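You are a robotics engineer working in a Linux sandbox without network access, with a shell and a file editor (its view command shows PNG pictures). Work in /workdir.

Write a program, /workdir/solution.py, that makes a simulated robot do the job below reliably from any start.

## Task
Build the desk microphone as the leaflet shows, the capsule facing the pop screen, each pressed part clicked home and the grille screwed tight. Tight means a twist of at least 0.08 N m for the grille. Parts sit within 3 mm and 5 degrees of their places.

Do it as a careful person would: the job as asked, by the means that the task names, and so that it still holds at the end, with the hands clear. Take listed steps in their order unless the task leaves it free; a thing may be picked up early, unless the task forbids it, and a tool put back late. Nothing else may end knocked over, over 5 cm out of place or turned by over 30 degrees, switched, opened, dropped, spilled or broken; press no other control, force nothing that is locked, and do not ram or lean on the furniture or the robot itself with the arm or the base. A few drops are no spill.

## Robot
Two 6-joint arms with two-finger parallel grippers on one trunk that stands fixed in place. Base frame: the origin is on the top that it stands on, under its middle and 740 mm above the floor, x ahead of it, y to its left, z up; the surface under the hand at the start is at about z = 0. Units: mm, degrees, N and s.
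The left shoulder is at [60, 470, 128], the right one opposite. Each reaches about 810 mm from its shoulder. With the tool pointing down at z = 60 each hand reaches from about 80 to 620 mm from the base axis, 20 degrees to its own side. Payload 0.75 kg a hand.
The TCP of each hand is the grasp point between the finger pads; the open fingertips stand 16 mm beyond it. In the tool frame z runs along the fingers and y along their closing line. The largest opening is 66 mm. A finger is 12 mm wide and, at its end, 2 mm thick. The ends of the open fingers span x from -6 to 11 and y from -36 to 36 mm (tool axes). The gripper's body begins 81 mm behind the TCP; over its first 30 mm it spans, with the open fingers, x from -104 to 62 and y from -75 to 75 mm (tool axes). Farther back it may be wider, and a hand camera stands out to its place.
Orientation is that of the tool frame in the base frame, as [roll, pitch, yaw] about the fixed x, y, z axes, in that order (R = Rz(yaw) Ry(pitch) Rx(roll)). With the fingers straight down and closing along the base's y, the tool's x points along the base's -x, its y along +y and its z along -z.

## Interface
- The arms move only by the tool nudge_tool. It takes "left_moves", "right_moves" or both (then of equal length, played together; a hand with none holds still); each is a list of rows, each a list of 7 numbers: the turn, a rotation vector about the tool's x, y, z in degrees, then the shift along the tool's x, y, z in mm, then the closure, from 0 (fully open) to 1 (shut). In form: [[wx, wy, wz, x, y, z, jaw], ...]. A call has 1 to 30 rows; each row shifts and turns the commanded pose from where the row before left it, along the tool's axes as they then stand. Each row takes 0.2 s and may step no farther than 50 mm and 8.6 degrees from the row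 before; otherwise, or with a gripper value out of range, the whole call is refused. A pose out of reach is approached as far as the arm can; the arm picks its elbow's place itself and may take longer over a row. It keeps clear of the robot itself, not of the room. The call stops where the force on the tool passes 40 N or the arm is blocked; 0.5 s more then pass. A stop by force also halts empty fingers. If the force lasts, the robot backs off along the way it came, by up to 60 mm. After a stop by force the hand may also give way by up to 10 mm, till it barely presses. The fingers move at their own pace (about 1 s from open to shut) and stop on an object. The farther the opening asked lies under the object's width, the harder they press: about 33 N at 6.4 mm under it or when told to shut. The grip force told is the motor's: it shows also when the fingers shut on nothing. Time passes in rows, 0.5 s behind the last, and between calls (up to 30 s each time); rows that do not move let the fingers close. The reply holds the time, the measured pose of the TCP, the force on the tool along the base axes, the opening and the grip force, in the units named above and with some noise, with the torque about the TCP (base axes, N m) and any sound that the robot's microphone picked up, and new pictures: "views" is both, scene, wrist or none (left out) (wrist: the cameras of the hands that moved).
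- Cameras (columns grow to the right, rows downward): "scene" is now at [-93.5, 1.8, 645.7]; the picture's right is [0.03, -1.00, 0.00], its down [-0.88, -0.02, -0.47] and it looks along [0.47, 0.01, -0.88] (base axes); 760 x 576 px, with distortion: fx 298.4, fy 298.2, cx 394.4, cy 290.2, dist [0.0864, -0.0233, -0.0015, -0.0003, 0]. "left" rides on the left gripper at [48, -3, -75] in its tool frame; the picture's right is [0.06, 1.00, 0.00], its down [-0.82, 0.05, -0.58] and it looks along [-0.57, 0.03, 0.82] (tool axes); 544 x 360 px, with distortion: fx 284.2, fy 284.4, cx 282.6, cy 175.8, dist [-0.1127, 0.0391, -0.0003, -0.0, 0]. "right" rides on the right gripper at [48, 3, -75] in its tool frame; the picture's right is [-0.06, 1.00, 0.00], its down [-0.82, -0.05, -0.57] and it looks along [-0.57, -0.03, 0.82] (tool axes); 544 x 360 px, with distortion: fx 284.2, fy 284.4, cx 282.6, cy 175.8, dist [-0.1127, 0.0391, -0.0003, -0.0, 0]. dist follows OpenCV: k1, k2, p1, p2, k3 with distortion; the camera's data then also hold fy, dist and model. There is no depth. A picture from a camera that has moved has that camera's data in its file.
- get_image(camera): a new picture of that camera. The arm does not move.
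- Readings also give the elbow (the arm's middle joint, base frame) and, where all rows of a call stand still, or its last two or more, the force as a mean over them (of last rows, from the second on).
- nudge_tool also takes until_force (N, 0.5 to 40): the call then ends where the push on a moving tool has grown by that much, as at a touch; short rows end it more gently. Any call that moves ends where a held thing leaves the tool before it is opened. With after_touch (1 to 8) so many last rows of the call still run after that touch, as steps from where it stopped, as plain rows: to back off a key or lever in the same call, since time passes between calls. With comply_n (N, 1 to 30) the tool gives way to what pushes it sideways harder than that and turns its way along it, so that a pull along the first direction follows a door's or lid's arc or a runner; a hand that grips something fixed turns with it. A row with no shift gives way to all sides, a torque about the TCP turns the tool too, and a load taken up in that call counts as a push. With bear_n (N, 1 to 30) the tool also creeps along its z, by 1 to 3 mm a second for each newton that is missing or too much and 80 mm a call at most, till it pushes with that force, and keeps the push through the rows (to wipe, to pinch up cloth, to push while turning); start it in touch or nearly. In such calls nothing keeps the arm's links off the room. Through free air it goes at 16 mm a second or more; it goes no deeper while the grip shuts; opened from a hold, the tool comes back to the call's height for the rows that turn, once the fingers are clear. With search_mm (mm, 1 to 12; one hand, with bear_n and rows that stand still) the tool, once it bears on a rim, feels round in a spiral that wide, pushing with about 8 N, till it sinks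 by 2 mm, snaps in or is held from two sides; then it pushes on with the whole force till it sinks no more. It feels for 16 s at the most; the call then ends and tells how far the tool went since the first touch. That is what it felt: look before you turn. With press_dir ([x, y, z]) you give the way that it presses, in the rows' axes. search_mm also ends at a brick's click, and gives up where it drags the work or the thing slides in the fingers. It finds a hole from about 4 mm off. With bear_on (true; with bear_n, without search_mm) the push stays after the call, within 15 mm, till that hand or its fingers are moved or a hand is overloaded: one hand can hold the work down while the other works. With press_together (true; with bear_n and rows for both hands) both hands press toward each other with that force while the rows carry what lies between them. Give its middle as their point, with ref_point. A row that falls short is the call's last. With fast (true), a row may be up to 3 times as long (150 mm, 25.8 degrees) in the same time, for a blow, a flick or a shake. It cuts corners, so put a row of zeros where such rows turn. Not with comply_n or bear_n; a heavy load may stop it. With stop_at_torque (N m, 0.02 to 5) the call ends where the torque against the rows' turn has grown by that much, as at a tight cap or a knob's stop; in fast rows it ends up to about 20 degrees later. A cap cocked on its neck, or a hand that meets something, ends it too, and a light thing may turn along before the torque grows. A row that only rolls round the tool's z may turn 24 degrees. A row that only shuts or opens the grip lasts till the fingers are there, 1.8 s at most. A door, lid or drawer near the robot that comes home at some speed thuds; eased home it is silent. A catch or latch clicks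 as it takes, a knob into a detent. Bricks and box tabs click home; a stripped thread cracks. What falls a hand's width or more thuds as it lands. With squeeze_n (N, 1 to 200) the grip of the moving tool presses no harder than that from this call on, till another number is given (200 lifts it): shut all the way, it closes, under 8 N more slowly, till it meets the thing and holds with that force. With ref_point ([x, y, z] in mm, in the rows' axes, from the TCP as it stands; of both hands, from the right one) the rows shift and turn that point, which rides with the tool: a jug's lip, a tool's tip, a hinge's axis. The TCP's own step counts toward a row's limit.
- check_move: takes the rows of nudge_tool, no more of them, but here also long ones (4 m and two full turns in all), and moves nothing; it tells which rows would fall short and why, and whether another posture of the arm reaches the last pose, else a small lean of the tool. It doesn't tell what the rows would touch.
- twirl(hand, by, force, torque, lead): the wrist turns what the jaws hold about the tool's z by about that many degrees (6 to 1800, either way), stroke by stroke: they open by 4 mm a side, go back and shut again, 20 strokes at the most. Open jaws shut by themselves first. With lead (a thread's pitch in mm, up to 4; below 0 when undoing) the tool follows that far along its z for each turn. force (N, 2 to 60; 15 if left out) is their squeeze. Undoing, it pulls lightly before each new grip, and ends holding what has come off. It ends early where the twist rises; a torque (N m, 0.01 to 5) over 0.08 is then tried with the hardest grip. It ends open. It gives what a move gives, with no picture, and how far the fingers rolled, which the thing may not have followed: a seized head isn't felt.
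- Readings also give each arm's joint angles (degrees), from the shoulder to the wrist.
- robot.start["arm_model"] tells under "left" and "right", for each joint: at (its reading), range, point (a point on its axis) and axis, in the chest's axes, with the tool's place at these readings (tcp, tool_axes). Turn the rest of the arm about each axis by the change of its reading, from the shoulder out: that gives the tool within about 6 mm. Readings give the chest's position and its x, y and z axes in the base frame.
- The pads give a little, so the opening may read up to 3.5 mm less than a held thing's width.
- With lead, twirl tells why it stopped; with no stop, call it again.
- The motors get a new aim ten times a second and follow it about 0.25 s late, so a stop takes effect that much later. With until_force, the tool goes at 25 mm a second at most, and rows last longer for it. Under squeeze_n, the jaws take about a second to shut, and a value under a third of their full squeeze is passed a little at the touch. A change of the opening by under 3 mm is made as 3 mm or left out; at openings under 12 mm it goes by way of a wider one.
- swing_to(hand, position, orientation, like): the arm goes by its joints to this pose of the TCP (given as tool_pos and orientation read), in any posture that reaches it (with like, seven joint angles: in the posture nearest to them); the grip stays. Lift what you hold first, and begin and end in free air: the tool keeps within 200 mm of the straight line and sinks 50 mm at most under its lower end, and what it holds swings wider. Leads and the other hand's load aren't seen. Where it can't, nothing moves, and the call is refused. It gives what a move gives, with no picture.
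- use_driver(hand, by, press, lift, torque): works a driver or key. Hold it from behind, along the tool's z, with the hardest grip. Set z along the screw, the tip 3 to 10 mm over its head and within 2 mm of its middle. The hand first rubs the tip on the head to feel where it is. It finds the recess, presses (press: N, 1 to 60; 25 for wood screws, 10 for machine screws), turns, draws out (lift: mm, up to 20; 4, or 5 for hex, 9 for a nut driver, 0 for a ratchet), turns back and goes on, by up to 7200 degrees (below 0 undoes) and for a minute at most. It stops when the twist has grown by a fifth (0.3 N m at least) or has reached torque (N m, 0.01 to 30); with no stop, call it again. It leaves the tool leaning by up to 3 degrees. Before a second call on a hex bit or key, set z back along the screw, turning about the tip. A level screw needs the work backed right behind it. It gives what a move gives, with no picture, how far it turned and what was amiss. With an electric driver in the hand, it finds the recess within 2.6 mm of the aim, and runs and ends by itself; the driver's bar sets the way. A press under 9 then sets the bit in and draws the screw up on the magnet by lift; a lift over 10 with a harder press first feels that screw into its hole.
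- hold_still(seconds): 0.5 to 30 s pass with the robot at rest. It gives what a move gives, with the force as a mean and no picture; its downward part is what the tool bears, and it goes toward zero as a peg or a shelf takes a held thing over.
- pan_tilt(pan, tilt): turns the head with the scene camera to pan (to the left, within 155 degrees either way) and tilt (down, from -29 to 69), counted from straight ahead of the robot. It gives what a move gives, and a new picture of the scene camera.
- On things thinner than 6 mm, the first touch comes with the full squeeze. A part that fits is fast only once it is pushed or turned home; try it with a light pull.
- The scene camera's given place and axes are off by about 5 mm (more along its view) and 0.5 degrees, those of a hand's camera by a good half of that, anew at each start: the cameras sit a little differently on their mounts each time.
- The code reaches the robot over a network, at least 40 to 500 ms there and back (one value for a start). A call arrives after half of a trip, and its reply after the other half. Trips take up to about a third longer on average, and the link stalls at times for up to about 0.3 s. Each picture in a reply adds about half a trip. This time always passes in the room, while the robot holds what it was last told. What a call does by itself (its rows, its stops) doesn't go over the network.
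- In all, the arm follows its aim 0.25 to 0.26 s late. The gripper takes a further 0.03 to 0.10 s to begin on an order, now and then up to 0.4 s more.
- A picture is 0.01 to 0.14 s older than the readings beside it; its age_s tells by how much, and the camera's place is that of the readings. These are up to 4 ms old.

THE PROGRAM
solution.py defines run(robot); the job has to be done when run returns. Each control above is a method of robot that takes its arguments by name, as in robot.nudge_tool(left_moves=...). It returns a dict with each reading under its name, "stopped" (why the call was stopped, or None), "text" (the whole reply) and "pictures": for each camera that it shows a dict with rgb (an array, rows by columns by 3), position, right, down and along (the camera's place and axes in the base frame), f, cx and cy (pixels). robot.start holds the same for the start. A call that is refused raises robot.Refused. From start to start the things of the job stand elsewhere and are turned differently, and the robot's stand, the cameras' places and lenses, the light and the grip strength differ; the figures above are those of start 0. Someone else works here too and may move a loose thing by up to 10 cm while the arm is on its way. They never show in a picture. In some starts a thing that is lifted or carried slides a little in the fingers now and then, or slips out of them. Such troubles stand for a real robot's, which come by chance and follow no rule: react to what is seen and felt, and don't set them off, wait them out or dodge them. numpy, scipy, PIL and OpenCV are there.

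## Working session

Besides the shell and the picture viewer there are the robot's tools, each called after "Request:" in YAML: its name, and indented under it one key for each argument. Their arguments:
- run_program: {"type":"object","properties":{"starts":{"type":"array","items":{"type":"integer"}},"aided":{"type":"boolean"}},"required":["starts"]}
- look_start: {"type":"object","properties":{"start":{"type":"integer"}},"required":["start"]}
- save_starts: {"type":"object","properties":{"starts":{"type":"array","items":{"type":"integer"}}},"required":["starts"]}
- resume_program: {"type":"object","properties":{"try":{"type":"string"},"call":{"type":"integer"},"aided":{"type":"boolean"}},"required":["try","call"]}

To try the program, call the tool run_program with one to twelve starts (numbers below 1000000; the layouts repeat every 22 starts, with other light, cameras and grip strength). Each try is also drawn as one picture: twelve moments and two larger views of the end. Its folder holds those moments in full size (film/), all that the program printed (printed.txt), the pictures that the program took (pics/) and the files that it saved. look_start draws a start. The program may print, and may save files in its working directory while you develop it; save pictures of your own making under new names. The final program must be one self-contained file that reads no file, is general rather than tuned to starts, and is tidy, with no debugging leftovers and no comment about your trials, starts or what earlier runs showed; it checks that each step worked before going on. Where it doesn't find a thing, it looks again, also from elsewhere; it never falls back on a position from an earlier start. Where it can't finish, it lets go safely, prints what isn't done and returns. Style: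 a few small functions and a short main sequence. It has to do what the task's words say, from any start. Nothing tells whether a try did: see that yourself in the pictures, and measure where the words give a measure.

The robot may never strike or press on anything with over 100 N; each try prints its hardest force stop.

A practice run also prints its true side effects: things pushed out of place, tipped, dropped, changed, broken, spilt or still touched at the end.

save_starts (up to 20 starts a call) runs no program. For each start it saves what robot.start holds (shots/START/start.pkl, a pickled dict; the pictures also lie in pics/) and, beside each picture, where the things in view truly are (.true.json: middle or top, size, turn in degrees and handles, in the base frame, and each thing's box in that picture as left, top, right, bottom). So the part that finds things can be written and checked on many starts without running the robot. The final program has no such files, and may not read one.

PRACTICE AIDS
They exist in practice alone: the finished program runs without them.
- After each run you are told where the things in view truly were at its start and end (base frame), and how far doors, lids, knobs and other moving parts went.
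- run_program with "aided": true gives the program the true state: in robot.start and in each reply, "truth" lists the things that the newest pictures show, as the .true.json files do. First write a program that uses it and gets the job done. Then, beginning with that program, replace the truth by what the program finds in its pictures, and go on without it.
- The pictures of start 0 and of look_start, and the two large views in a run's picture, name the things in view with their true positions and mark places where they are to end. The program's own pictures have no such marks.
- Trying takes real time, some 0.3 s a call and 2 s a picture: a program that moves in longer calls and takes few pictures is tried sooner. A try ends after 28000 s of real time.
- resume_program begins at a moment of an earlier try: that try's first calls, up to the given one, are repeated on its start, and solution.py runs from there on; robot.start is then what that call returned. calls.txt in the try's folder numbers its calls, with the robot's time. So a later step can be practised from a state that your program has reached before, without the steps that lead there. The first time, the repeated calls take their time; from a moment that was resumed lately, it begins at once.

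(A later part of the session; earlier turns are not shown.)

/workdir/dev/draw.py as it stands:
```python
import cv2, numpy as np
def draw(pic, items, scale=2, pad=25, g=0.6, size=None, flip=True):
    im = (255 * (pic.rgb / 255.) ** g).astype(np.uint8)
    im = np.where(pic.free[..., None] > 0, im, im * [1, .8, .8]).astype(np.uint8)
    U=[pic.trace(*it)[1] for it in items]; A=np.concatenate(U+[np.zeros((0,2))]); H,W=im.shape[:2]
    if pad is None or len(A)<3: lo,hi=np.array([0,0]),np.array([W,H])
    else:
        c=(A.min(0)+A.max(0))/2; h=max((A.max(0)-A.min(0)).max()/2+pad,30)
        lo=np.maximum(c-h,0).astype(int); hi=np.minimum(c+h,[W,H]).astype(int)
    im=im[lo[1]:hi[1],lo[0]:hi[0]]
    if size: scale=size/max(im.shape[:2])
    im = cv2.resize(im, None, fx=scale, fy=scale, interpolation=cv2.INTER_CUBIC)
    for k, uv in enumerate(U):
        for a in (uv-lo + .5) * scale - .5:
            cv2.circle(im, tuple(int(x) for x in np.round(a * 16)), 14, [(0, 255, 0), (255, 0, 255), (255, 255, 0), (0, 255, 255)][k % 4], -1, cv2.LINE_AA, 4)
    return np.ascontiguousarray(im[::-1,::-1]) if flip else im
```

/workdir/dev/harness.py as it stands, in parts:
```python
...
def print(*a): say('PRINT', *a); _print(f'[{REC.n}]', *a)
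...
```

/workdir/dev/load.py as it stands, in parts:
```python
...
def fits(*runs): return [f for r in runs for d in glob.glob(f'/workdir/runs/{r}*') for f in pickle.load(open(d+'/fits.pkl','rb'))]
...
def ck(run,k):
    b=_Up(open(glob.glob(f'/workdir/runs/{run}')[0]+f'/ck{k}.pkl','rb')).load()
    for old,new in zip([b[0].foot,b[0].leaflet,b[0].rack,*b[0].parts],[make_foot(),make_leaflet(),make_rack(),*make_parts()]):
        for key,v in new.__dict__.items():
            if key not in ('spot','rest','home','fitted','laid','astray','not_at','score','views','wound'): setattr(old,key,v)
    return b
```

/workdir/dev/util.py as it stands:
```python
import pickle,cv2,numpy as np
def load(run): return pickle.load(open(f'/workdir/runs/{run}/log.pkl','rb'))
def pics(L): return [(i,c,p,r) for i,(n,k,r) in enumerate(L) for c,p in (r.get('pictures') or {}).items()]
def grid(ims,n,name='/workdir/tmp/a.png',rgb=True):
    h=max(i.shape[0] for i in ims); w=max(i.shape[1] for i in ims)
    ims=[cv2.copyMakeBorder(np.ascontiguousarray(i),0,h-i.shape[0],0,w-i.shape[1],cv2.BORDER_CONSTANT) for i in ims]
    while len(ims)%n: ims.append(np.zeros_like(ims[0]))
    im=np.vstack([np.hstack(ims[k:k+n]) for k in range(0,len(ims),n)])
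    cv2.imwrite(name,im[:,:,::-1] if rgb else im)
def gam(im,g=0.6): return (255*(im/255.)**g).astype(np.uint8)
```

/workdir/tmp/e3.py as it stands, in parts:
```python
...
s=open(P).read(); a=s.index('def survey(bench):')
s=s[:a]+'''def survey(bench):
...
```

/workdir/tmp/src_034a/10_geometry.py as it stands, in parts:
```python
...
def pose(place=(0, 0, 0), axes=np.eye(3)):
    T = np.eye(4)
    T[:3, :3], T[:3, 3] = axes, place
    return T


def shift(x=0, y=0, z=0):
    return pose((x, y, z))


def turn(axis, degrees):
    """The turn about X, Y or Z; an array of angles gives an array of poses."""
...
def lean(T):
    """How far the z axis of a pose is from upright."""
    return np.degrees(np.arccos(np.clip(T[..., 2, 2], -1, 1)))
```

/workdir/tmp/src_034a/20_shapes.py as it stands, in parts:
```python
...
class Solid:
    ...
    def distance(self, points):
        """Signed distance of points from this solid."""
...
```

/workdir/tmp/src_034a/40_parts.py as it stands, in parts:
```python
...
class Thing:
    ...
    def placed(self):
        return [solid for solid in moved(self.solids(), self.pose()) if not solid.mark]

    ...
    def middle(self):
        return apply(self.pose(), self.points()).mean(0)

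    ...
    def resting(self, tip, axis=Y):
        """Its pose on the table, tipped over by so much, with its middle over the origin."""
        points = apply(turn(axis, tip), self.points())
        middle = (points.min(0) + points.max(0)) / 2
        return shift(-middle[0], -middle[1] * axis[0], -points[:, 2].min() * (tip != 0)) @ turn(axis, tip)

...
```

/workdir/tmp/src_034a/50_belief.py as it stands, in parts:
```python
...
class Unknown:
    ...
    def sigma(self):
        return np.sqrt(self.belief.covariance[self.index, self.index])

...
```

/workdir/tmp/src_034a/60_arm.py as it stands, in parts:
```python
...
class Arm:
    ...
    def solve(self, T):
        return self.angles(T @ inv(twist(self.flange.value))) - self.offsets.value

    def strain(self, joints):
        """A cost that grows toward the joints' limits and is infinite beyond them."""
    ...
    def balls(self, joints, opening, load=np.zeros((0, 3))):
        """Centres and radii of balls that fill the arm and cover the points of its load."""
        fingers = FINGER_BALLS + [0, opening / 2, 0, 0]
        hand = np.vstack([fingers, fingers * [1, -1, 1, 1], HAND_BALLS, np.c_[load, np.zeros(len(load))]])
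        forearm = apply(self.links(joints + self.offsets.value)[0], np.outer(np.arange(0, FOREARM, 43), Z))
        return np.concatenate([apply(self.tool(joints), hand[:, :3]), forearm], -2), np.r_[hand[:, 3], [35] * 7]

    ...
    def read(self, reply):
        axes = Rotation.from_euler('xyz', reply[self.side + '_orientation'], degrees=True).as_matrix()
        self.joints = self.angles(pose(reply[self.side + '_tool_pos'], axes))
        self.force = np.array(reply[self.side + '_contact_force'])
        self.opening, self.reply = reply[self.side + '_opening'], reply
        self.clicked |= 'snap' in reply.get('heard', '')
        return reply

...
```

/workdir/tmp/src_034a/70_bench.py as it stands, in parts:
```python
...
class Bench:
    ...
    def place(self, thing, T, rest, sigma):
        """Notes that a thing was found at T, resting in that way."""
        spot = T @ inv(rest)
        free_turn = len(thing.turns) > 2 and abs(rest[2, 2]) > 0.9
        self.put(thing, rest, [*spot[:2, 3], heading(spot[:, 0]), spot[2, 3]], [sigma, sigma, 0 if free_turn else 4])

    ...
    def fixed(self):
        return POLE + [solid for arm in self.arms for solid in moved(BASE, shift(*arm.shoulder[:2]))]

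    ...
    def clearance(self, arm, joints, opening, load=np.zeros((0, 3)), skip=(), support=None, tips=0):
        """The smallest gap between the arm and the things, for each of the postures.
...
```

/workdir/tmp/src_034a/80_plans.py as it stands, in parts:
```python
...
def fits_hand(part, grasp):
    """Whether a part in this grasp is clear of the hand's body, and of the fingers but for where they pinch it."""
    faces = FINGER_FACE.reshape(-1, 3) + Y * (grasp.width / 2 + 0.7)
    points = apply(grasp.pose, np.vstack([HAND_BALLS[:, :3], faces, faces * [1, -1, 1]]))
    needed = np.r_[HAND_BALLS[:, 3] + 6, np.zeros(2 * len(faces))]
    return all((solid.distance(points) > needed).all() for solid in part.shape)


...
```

```bash
cd /workdir && cat > tmp/y5.py <<'E'
exec(open('/workdir/dev/load.py').read())
b=ck('036_start84',8)[0]; part=b.parts[8]
F=[f for f in pickle.load(open('/workdir/runs/036_start84/fits.pkl','rb')) if f['name']=='capsule'][0]
T=F['camera']@F['out'][1]; b.place(part,T,part.resting(90),1)
print(part.pose(), part.middle(), b.arms[1].offsets.value)
G=[g for g in part.grasps+part.spare if fits_hand(part,g)]
print(len(G),len(part.grasps+part.spare))
arm=b.arms[1]
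for i,g in enumerate(G):
  for tool in part.pose()@turn(Z,part.turns)@g.pose:
    if tool[2,2]<0.1:
        J=arm.solve(np.array([tool,tool@shift(z=-45),shift(z=25)@tool]))
        touch=b.clearance(arm,J,g.opening,skip=[part]); 
        print(i,g.width,g in part.grasps,f'tilt {lean(tool@turn(X,180)):.0f}',J[0].round(),arm.strain(J).round(1),touch.round(1))
C=pickle.load(open('/workdir/runs/036_start84/calls.pkl','rb'))
for i in range(528,531): print(C[i][0],C[i][2]['text'][:400])
E
python3 tmp/y5.py; grep -h " plan .*w\(32\|12\|45\) " runs/032_start40/dev.txt runs/024_start18/dev.txt | cut -c1-200
```

```text
[[  -0.     -0.79   -0.61  195.57]
 [   0.     -0.61    0.79 -422.82]
 [  -1.      0.      0.      6.15]
 [   0.      0.      0.      1.  ]] [ 180.4  -403.15    6.15] [ 0.91  0.51 -0.73 -2.4   0.91  0.74]
40 40
0 32 True tilt 45 [ 81.  -1. 155. -32.  64. 159.] [1.9 1.3 1.2] [-24.5  -9.  -15.7]
1 32 True tilt 45 [ 81.   1. 155. -32.  63. -20.] [0.3 0.1 0.2] [-28.   -7.7 -15.4]
2 32 True tilt 30 [ 69. -14. 159. -28.  56. 143.] [1.1 0.6 0.8] [-20.8 -10.3 -14.9]
3 32 True tilt 30 [ 71. -13. 159. -27.  56. -35.] [0.6 0.1 0.4] [-22.3  -9.5 -15.8]
4 32 True tilt 15 [ 51. -25. 161. -17.  49. 117.] [1.1 0.5 0.7] [-19.  -14.4 -15.8]
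5 32 True tilt 15 [ 53. -24. 161. -16.  48. -61.] [0.8 0.2 0.5] [-18.9 -12.7 -15.5]
6 12 True tilt 90 [132.  50. 158. -41.  68. -72.] [0.9 0.3 1.1] [-74.8 -74.8 -61.8]
6 12 True tilt 90 [ 61.  44. 125. -19. 100.  85.] [0.3 0.5 0.3] [-74.8 -74.8 -49.8]
7 12 True tilt 90 [ 62.  44. 125. -18. 100. -95.] [0.3 0.5 0.3] [-74.8 -74.8 -49.8]
7 12 True tilt 90 [131.  50. 157. -42.  69. 108.] [1.  0.4 1.3] [-74.8 -74.8 -56.8]
8 12 True tilt 90 [146.  54. 161. -39.  61. -69.] [1.6 1.4 1.7] [-74.8 -74.8 -67.2]
8 12 True tilt 90 [ 55.  45. 122. -15. 102.  85.] [0.2 0.7 0.3] [-74.8 -74.8 -49.8]
9 12 True tilt 90 [ 56.  44. 122. -14. 102. -94.] [0.3 0.7 0.4] [-74.8 -74.8 -49.8]
9 12 True tilt 90 [145.  54. 161. -40.  63. 112.] [1.8 1.3 1.8] [-74.8 -74.8 -67.2]
10 12 True tilt 90 [164.  59. 163. -33.  53. -68.] [5.3 inf 5. ] [-74.8 -74.8 -67.2]
10 12 True tilt 90 [ 49.  45. 120. -11. 104.  86.] [0.3 1.  0.4] [-74.8 -74.8 -49.8]
11 12 True tilt 90 [ 49.  45. 121. -10. 103. -94.] [0.3 1.  0.5] [-74.8 -74.8 -49.8]
11 12 True tilt 90 [162.  59. 163. -35.  54. 113.] [5.1 inf 4.8] [-74.8 -74.8 -67.2]
12 12 True tilt 90 [-172.   63.  165.  -17.   43.  -77.] [inf inf inf] [-74.8 -74.8 -67.2]
12 12 True tilt 90 [ 43.  45. 119.  -7. 105.  87.] [0.3 1.2 0.5] [-74.8 -74.8 -49.8]
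13 12 True tilt 90 [ 43.  45. 119.  -6. 105. -93.] [0.3 1.2 0.6] [-74.8 -74.8 -49.8]
13 12 True tilt 90 [-174.   63.  165.  -20.   44.  105.] [inf inf inf] [-74.8 -74.8 -67.2]
14 12 True tilt 90 [-128.   63.  165.   25.   44. -107.] [3.8 1.1 3.3] [-74.8 -74.8 -67.2]
14 12 True tilt 90 [ 33.  46. 118.  -1. 106.  88.] [0.4 1.4 0.7] [-74.8 -74.8 -49.8]
15 12 True tilt 90 [ 34.  46. 118.  -0. 106. -92.] [0.4 1.4 0.7] [-74.8 -74.8 -49.8]
15 12 True tilt 90 [-129.   63.  165.   22.   44.   75.] [3.7 1.  3.2] [-74.8 -74.8 -67.2]
16 32 False tilt 15 [ 51. -25. 161. -17.  49. 117.] [1.1 0.5 0.7] [-19.  -14.4 -15.8]
17 32 False tilt 15 [ 53. -24. 161. -16.  48. -61.] [0.8 0.2 0.5] [-18.9 -12.7 -15.5]
18 32 False tilt 15 [ 52. -31. 164. -19.  45.  94.] [1.6 0.7 1. ] [-28.2 -24.7 -18.3]
19 32 False tilt 15 [ 49. -19. 157. -13.  51. -43.] [0.3 0.1 0.1] [-14.7   1.3 -11. ]
20 32 False tilt 0 [ 29. -27. 161.   2.  46.  81.] [0.8 0.3 0.5] [-19.8 -13.5 -14.5]
21 32 False tilt 0 [ 31. -27. 161.   3.  46. -97.] [0.9 0.3 0.5] [-19.8 -14.7 -14.7]
22 32 False tilt 0 [ 29. -27. 160.   2.  46.  57.] [0.7 0.2 0.4] [-19.6  -3.  -13.2]
23 32 False tilt 0 [ 31. -27. 160.   3.  46. -72.] [0.8 0.2 0.4] [-21.1  -9.5 -14.5]
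24 32 False tilt 15 [  8. -21. 158.  19.  50.  49.] [0.5 0.1 0.3] [-17.8  -5.1 -13.8]
25 32 False tilt 15 [  10.  -22.  159.   20.   51. -129.] [0.9 0.5 0.6] [-18.8  -6.7 -12.6]
26 32 False tilt 15 [ 14. -17. 155.  15.  53.  33.] [0.2 0.1 0.1] [-8.6 10.  -5.3]
27 32 False tilt 15 [   8.  -27.  162.   23.   47. -109.] [1.3 0.6 0.9] [-24.6 -20.5 -18.9]
28 32 False tilt 30 [ -6.  -9. 155.  28.  58.  29.] [0.3 0.1 0.2] [-13.7   1.4 -10.9]
29 32 False tilt 30 [  -5.  -11.  155.   28.   59. -150.] [0.9 0.7 0.7] [-14.9   0.  -12.1]
30 32 False tilt 30 [  5.  -4. 149.  20.  62.  20.] [0.1 0.1 0.1] [ 1.3 21.7  3.1]
31 32 False tilt 30 [ -13.  -18.  162.   36.   54. -140.] [1.6 0.8 1.2] [-25.6 -18.3 -20.7]
32 45 False tilt 15 [ 21. -41. 169.   9.  37. -21.] [2.4 1.2 1.5] [-16.  -27.3 -16. ]
33 45 False tilt 15 [ 30. -13. 151.   0.  55.  -6.] [0. 0. 0.] [ 1.8 -5.   1.5]
34 45 False tilt 0 [ 27. -26. 160.   2.  45. -10.] [0.6 0.1 0.3] [2.5 8.7 8.7]
35 45 False tilt 0 [ 27. -26. 160.   2.  45. -10.] [0.6 0.1 0.3] [2.5 8.7 8.7]
36 45 False tilt 15 [ 30. -13. 151.   0.  55.  -6.] [0. 0. 0.] [ 1.8 -5.   1.5]
37 45 False tilt 15 [ 21. -41. 169.   9.  37. -21.] [2.4 1.2 1.5] [-16.  -27.3 -16. ]
38 45 False tilt 30 [ 31.   0. 143.  -1.  66.  -4.] [0. 0. 0.] [-3.2 -3.5  3.6]
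39 45 False tilt 30 [  2. -58. 178.  30.  37. -55.] [inf inf inf] [-35.7 -50.  -35.9]
check_move right hand would fall short: row 24, 25 (row 24: the arm would meet the robot's body; short by 5.0 mm and 0.0 degrees; no clear posture reaches the last pose from here; it does with the tool turned by [-15.0, 2.0, 0.0] degrees about the base axes)
check_move right hand would fall short: row 24, 25 (row 24: the arm would meet the robot's body; short by 5.0 mm and 0.0 degrees; no clear posture reaches the last pose from here; it does with the tool turned by [-15.0, 2.0, 0.0] degrees about the base axes)
check_move right hand would fall short: row 21, 22, 23, 24, 25 (row 21: the arm would meet the robot's body; short by 16.0 mm and 2.0 degrees; no clear posture reaches the last pose from here)
[461 771]   plan 15.4 right w45 tip 90 tilt 15 15 [ 30. -13. 151.   0.  56.  -6.] [60. 47. 58.  3. 89. -1.] to [304. -34.  17.]
[496 844]   plan 6.9 left w32 tip None tilt 15 75 [ 68.  40.  71. -11.  58.  46.] [ 75.   8. 120. 157.  25.  20.] to [163. -45. 179.]
[469 713]   plan 12.1 right w32 tip 90 tilt 30 30 [ 15.  -1. 145.  13.  65.  12.] [ 52.  33.  90.  38.  46. 100.] to [307.  -4.  15.]
[496 748]   plan 11.8 right w32 tip 90 tilt 30 30 [ 17.  -1. 144.  12.  65.  11.] [ 52.  33.  90.  38.  46. 100.] to [307.  -4.  15.]
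[523 786]   plan 12.2 right w32 tip 90 tilt 30 30 [ 19.  -0. 144.  11.  65.  10.] [ 52.  33.  90.  38.  46. 100.] to [307.  -4.  15.]
[546 825]   plan 11.4 right w32 tip 90 tilt 15 15 [ 26. -13. 151.   8.  55.  15.] [56. 41. 70. 18. 68. 91.] to [306.   2.  17.]
[569 863]   plan 11.6 right w32 tip 90 tilt 15 15 [ 28. -12. 151.   8.  55.  13.] [56. 41. 70. 18. 68. 91.] to [306.   2.  17.]
[599 903]   plan 11.7 right w32 tip 90 tilt 30 30 [ 18.  -1. 145.  16.  64.  16.] [ 43.  26. 101.  41.  49.  84.] to [324. -83.  15.]
[637 981]   plan 6.5 left w32 tip None tilt 15 75 [ 62.  48.  56.   8.  63. -29.] [ 74.   8. 120. 155.  25.  22.] to [165. -45. 179.]
```

View /workdir/runs/036_start84/heads/0524.jpg

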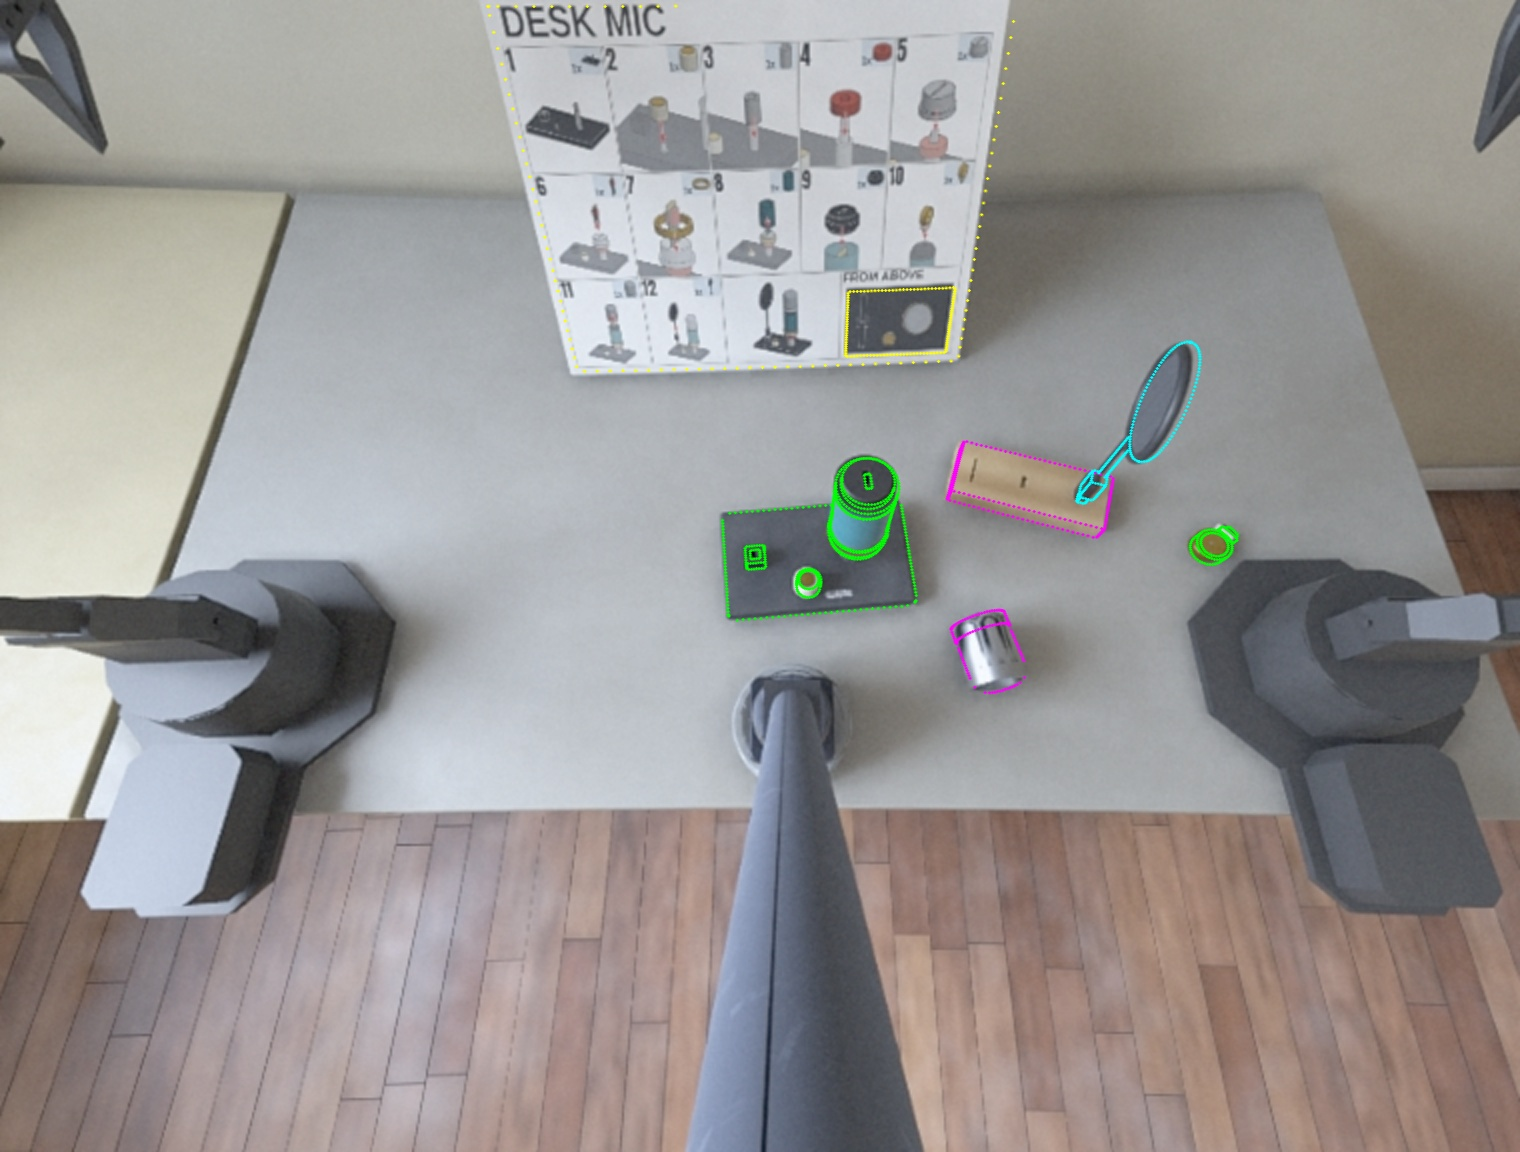

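```bash
cd /workdir && cat > tmp/y6.py <<'E'
exec(open('/workdir/tmp/y5.py').read().split("for i,g in enumerate(G)")[0])
def who(J,opening):
    c,r=arm.balls(J,opening); out={'table':(c[...,2]-r)}
    out['base']=np.min([s.distance(c) for s in b.fixed()],0)-r
    for t in b.standing:
        if t is not part: out[t.name]=np.min([s.distance(c) for s in t.placed()],0)-r
    return {k:(round(float(v.min()),1),int(v.argmin())) for k,v in out.items() if v.min()<12}
for i in (26,30,33,34,38):
  g=G[i]
  for tool in part.pose()@turn(Z,part.turns)@g.pose:
    if tool[2,2]<0.1:
        for name,T in (('at',tool),('back20',tool@shift(z=-20)),('back45',tool@shift(z=-45)),('up',shift(z=25)@tool)): print(i,name,who(arm.solve(T),g.opening))
print([ (t.name,t.pose()[:3,3].round(),t.spot.sigma.round(1)) for t in b.standing])
E
python3 tmp/y6.py
```

```text
[[  -0.     -0.79   -0.61  195.57]
 [   0.     -0.61    0.79 -422.82]
 [  -1.      0.      0.      6.15]
 [   0.      0.      0.      1.  ]] [ 180.4  -403.15    6.15] [ 0.91  0.51 -0.73 -2.4   0.91  0.74]
40 40
26 at {'table': (1.8, 10), 'base': (-8.6, 17)}
26 back20 {'base': (-1.7, 15)}
26 back45 {'base': (10.0, 15)}
26 up {'base': (-5.3, 15)}
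30 at {'table': (1.3, 10), 'base': (3.1, 15)}
30 back20 {'base': (10.7, 15)}
30 back45 {}
30 up {'base': (3.1, 15)}
33 at {'table': (1.8, 10)}
33 back20 {'pop screen': (4.9, 32)}
33 back45 {'pop screen': (-5.0, 32)}
33 up {'pop screen': (1.5, 32)}
34 at {'table': (2.5, 11), 'base': (7.7, 7)}
34 back20 {'base': (8.7, 28)}
34 back45 {'base': (8.7, 28)}
34 up {'base': (8.7, 28)}
38 at {'table': (1.3, 10), 'pop screen': (-3.2, 35)}
38 back20 {'pop screen': (-2.4, 35)}
38 back45 {'pop screen': (-3.5, 34)}
38 up {'pop screen': (3.6, 35)}
[('foot', array([163., -23.,   0.]), array([0.6, 0.5, 0.3, 0. , 0. , 0. ])), ('rack', array([ 240., -239.,    0.]), array([6., 6., 4., 0., 0., 0.])), ('leaflet', array([496.,  30.,   0.]), array([6., 6., 4., 0., 0., 0.])), ('pop screen', array([ 229., -291.,    6.]), array([6., 6., 4., 0., 0., 0.])), ('capsule', array([ 196., -423.,    6.]), array([1., 1., 4., 0., 0., 0.])), ('grille', array([  94., -170.,   25.]), array([6., 6., 4., 0., 0., 0.]))]
```

```bash
cd /workdir && for r in 02[1-9] 03[0-6]; do grep -c "PUSH_HOME" runs/${r}_*/dev.txt 2>/dev/null | grep -v ":0"; done; grep -h "Trying again\|Stopped" runs/02[4-9]_*/printed.txt runs/03*/printed.txt | sed 's/^\[[0-9]*\] //' | sort | uniq -c | sort -rn; grep -h SOUND runs/03*/dev.txt | sed 's/.*SOUND//' | sort | uniq -c; python3 - <<'E'
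import glob,re
# snaps heard outside a press; force at the click
for d in sorted(glob.glob('/workdir/runs/02[48]_*/dev.txt')+glob.glob('/workdir/runs/03[26]_*/dev.txt')):
    L=open(d).read().split('\n'); out=[]
    for i,l in enumerate(L):
        if 'SOUND snap' in l:
            m=re.search(r'press off .*F \[.*?(\S+?)\s*\] op',L[i+1]) or re.search(r'press off .*F \[.*?(\S+?)\s*\] op',L[i+2])
            out.append(f'{float(m[1]):.0f}' if m else 'OUT')
    print(d.split('/')[-2][-11:],*out,end=' ; ')
E
```

```text
runs/023_start33/dev.txt:1
runs/024_start15/dev.txt:1
runs/024_start17/dev.txt:1
runs/024_start18/dev.txt:1
runs/024_start26/dev.txt:1
runs/024_start28/dev.txt:3
runs/024_start29/dev.txt:1
runs/024_start35/dev.txt:1
runs/025_start32/dev.txt:1
runs/028_start31/dev.txt:1
runs/028_start41/dev.txt:1
runs/032_start49/dev.txt:2
runs/032_start57/dev.txt:1
runs/032_start59/dev.txt:1
runs/032_start60/dev.txt:1
runs/032_start65/dev.txt:1
runs/036_start68/dev.txt:1
runs/036_start71/dev.txt:12
runs/036_start81/dev.txt:1
runs/036_start84/dev.txt:1
     24 Trying again: no hand can take the capsule further.
     19 Trying again: no hand can take the pop screen further.
     13 Trying again: the capsule is not where it was.
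     12 Trying again: the capsule deck does not click.
      9 Trying again: the foot is not where it seemed to be.
      8 Trying again: the right arm finds no clear way.
      7 Trying again: the pop screen does not go onto its seat.
      6 Trying again: the fingers missed the capsule.
      4 Trying again: the capsule slipped out of the fingers.
      4 Trying again: the bottom cup is not where it was.
      3 Trying again: the stem tube is not where it seemed to be.
      3 Trying again: the right arm does not reach far enough.
      3 Trying again: the circuit board does not go onto its seat.
      3 Trying again: the circuit board does not click.
      3 Trying again: no hand can take the circuit board further.
      2 Trying again: the grille slipped out of the fingers.
      2 Trying again: the capsule is not where it seemed to be.
      2 Trying again: the capsule deck slipped out of the fingers.
      2 Trying again: the capsule deck is not where it was.
      2 Trying again: the brass band slipped out of the fingers.
      2 Trying again: the body sleeve is not where it was.
      2 Stopped: the pop screen could not be fitted. Not fitted: pop screen
      2 Stopped: the capsule deck could not be fitted. Not fitted: capsule deck, capsule, grille, pop screen
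      2 Stopped: the capsule could not be fitted. Not fitted: capsule, grille, pop screen
      1 Trying again: the rubber damper is not where it was.
      1 Trying again: the left arm was stopped.
      1 Trying again: the gain knob is not where it was.
      1 Trying again: the foot is not where it was.
      1 Trying again: the circuit board is not where it was.
      1 Trying again: the circuit board is not where it seemed to be.
      1 Trying again: the brass band is not where it was.
      1 Trying again: the bottom cup slipped out of the fingers.
      1 Trying again: no hand can take the grille further.
      1 Stopped: the grille could not be fitted. Not fitted: grille, pop screen
      1 Stopped: the circuit board could not be fitted. Not fitted: circuit board, brass band, body sleeve, capsule deck, capsule, grille, pop screen
      1 Stopped the capsule could not be fitted
      2  pop
    140  snap
024_start14 18 22 22 28 ; 024_start15 16 23 23 28 26 19 ; 024_start16 19 23 19 19 19 24 ; 024_start17 7 26 20 22 22 11 ; 024_start18 19 21 19 25 22 17 ; 024_start20 20 16 20 28 21 ; 024_start21 16 18 19 23 15 22 ; 024_start26 14 20 14 22 26 ; 024_start28 13 22 ; 024_start29 18 19 13 24 20 14 ; 024_start34 19 26 23 27 22 17 ; 024_start35 14 21 17 23 24 18 ; 028_start14 18 22 21 19 19 ; 028_start18 17 26 20 ; 028_start20 10 22 18 21 19 13 ; 028_start28 17 17 22 20 OUT 22 11 ; 028_start29 12 21 12 23 18 11 ; 028_start30 16 19 19 24 23 21 ; 028_start31 13 20 18 24 20 15 ; 028_start32 16 20 21 25 13 19 ; 028_start41 16 24 23 31 23 17 ; 028_start44 13 22 19 23 24 15 ; 028_start45 16 20 17 21 22 15 ; 028_start46 12 20 17 26 20 15 ; 032_start36 17 20 18 32 21 14 ; 032_start40 14 30 22 20 20 13 ; 032_start47 14 25 22 24 21 17 ; 032_start48 16 21 23 13 24 20 ; 032_start49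 20 18 19 25 16 16 ; 032_start55 15 23 17 18 22 18 ; 032_start56 20 16 19 30 23 17 ; 032_start57 19 20 21 21 23 15 ; 032_start59 17 20 25 21 21 17 ; 032_start60 17 22 19 21 22 20 ; 032_start61 15 19 22 23 20 8 ; 032_start65 14 20 23 OUT 22 16 19 ; 036_start68 11 22 22 22 22 11 ; 036_start69 18 26 24 17 20 14 ; 036_start70 13 23 ; 036_start71 19 17 22 OUT ; 036_start74 21 26 15 25 22 23 ; 036_start75 14 21 20 19 24 20 ; 036_start76 18 20 17 27 14 24 ; 036_start79 14 20 23 22 24 14 ; 036_start80 16 19 20 24 21 18 ; 036_start81 19 28 21 22 17 15 ; 036_start82 18 26 14 21 8 16 ; 036_start84 17 20 20 18 ; 
```

```bash
cd /workdir && for r in 028_start28 032_start65; do grep -n -B3 -A3 "SOUND snap" runs/$r/dev.txt | grep -v "fit[0-9]" | cut -c1-170 | awk 'BEGIN{RS="--\n"} !/SOUND snap\n[^\n]*press off/ && !/SOUND snap\n[^\n]*\n[^\n]*press off/ {print}'; done; for r in 036_start68 036_start81 036_start84 032_start65 032_start57 028_start31 028_start41; do grep -h "PUSH_HOME" runs/$r/dev.txt; done; python3 dev/brief.py 036_start68 3 100 | grep -v "^fit\|slot" | cut -c1-330; grep -h -B4 -A2 "SOUND *pop" runs/03*/dev.txt | cut -c1-150
```

```text
558-[434 723]       slot 0.0
560:[436 727]    SOUND snap
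561-[436 727]     grip 64.5 -> 64.5 0.0
562-[438 729]     grip 66 -> 64.5 0.0

486-[448 747]       press off [0.33 0.27 1.16] rot [-0.6  0.2  0.1] F [ 0.8  2.2 20.9] op 48.4
487-[449 748]       press off [0.32 0.04 1.16] rot [-0.5  0.2  0.1] F [ 0.2  1.1 24. ] op 48.4
488-[450 748]       press off [ 0.4  -0.1   0.65] rot [-0.4  0.2 -0. ] F [ 0.1  1.8 32.5] op 48.4
489:[451 749]    SOUND snap
490-[451 749]       heard: snap
491-[452 750]    SOUND pop
492-[452 750]       heard: pop

[444 694]  PUSH_HOME capsule deck
[450 702]  PUSH_HOME capsule deck
[67 144]  PUSH_HOME gain knob
[461 762]  PUSH_HOME capsule deck
[450 657]  PUSH_HOME capsule deck
[437 681]  PUSH_HOME capsule deck
[455 672]  PUSH_HOME capsule deck
[188 302] ==== 3 bottom cup
[188 302] LOCATE bottom cup
[191 309] INSPECT bottom cup
[199 325] placed bottom cup [ 78. 338. 0.] lean 0 miss 5
[201 325] plan 3.2 left w43 tip None tilt 30 30 [ 74. -3. 143. 8. 68. 9.] [ 76. 28. 82. -17. 44. -138.] to [230. -69. 86.]
[201 325] PICK bottom cup
[208 350] grip 0 -> 42.2 32.9
[210 353] FIT_ON bottom cup
[224 383] press 18.6 settled [-0.11 -0.07 1.58][ 0.1 0.1 -0.1]
      (0.1,-0.2)16.4/-0 (-0.0,-0.2)13.5/-1 (0.2,-0.1)9.4/2 (0.1,-0.3)5.2/0 (0.1,0.3)2.4/0 (0.3,-0.2)2.0/3 (0.1,-0.4)1.5/14 (0.0,-0.4)1.4/16 (0.0,-0.6)1.2/16 (-0.2,-0.4)1.3/16
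[235 392] SOUND snap
      (-0.4,-0.3)0.2/22*
[245 402] seated True home True [-0.17 -0.15 0.43 0.02 0.23 0.66]
[245 402] JOINED bottom cup {'centre': [239.0, -75.0, 73.0], 'size': [50.0, 50.0, 26.0], 'yaw': -64.0}
[449 748]       press off [0.32 0.04 1.16] rot [-0.5  0.2  0.1] F [ 0.2  1.1 24. ] op 48.4
[450 748]       press off [ 0.4  -0.1   0.65] rot [-0.4  0.2 -0. ] F [ 0.1  1.8 32.5] op 48.4
[451 749]    SOUND snap
[451 749]       heard: snap
[452 750]    SOUND pop
[452 750]       heard: pop
[456 754]   fit133 check_hold capsule deck q=0.55 d [ 0.19 -0.06 -0.01 -0.01  0.15  0.02] prior [0.7 0.3 0.3 0.2 0.5 0.5] 0.2s
--
[509 942]       press off [1.58 0.51 0.88] rot [-0.1 -0.2 -0.1] F [-0.3 -0.1 14.7] op 48.3
[510 943]       press off [1.52 0.34 0.68] rot [-0.1 -0.3 -0.1] F [ 1.8  4.3 17.8] op 48.3
[511 944]    SOUND snap
[511 944]       press off [1.61 0.08 0.31] rot [-0.  -0.5  0. ] F [ 0.9  7.5 18.4] op 48.3 heard: snap
[512 945]    SOUND pop
[512 945]       heard: pop
[516 948]   fit141 check_hold capsule deck q=0.50 d [-0.13 -0.07 -0.   -0.02  0.05 -0.02] prior [0.6 0.4 0.3 0.3 0.5 0.5] 0.3s
```

```bash
cd /workdir && grep -l "SOUND *pop" runs/*/dev.txt; grep -h SOUND runs/*/dev.txt | sed 's/.*SOUND//' | sort | uniq -c; for f in $(grep -l "SOUND *pop" runs/0[23]*/dev.txt); do echo $f; grep -E "SOUND|====|PUSH_HOME|seated" $f | grep -B3 -A7 "SOUND *pop" | cut -c1-110; done
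```

```text
runs/023_start25/dev.txt
runs/028_start20/dev.txt
runs/028_start28/dev.txt
runs/032_start65/dev.txt
runs/036_start84/dev.txt
      5  pop
    390  snap
      2  snap, snap
      2  thud
runs/023_start25/dev.txt
[424 662]    seated True home False [-0.17 -0.06 -0.29  0.16  0.16  1.2 ]
[424 662] ==== 7 capsule deck
[462 728]    SOUND snap
[464 730]    SOUND pop
[472 740]    seated True home True [ 0.27  0.34  1.91 -0.19  0.36  1.35]
[472 740] ==== 8 capsule
[512 815]    SOUND snap
[513 816]    SOUND snap
[522 827]    seated True home True [ 0.17  0.43  0.17  0.1  -0.02  0.8 ]
[522 827] ==== 9 grille
[564 900]    seated True home False [-0.31 -0.16  0.73 -0.03 -0.07  3.58]
runs/028_start20/dev.txt
[387 558]    seated True home False [-0.23 -0.04  0.07 -0.09 -0.31  0.92]
[387 558] ==== 7 capsule deck
[433 629]    SOUND snap
[437 632]    SOUND pop
[444 641]    seated True home True [-0.17  0.08  0.03 -0.19 -0.2   1.69]
[444 641] ==== 8 capsule
[485 708]    SOUND snap, snap
[495 719]    seated True home True [ 0.03 -0.86 -0.21  0.16  0.22  0.93]
[495 719] ==== 9 grille
[539 797]    seated True home False [-0.07 -1.83 -0.39 -0.4   0.21  3.77]
[583 1130] ==== 10 pop screen
runs/028_start28/dev.txt
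[389 644]    seated True home False [0.36 0.14 0.1  0.17 0.7  0.76]
[389 644] ==== 7 capsule deck
[430 720]    SOUND snap
[433 722]    SOUND pop
[436 727]    SOUND snap
[439 730]    seated True home True [ 0.94  0.71  0.84 -0.16  0.21 -0.17]
[439 730] ==== 8 capsule
[494 840]    SOUND snap
[505 852]    seated True home True [ 0.39 -0.4   0.33  0.37  0.31  0.38]
[505 852] ==== 9 grille
[557 937]    seated True home False [-0.85 -0.83  0.63 -0.11  0.03  3.71]
runs/032_start65/dev.txt
[412 684]    seated True home False [-0.17  0.   -0.15  0.31 -0.03  0.95]
[412 684] ==== 7 capsule deck
[451 749]    SOUND snap
[452 750]    SOUND pop
[461 762]    seated True home False [-0.63 -0.27 -0.75 -0.57 -0.28  1.49]
[461 762]  PUSH_HOME capsule deck
[482 792]    SOUND snap
[488 799] ==== 8 capsule
[541 909]    SOUND snap
[551 923]    seated True home True [-0.   -0.96 -0.38  0.83 -0.37  0.61]
[551 923] ==== 9 grille
runs/036_start84/dev.txt
[465 844]    seated True home False [-0.25  0.04  0.1  -0.35 -0.73  0.69]
[465 844] ==== 7 capsule deck
[511 944]    SOUND snap
[512 945]    SOUND pop
[521 958]    seated True home True [ 0.11 -0.61  1.2   0.05  0.54  2.05]
[521 958] ==== 8 capsule
```

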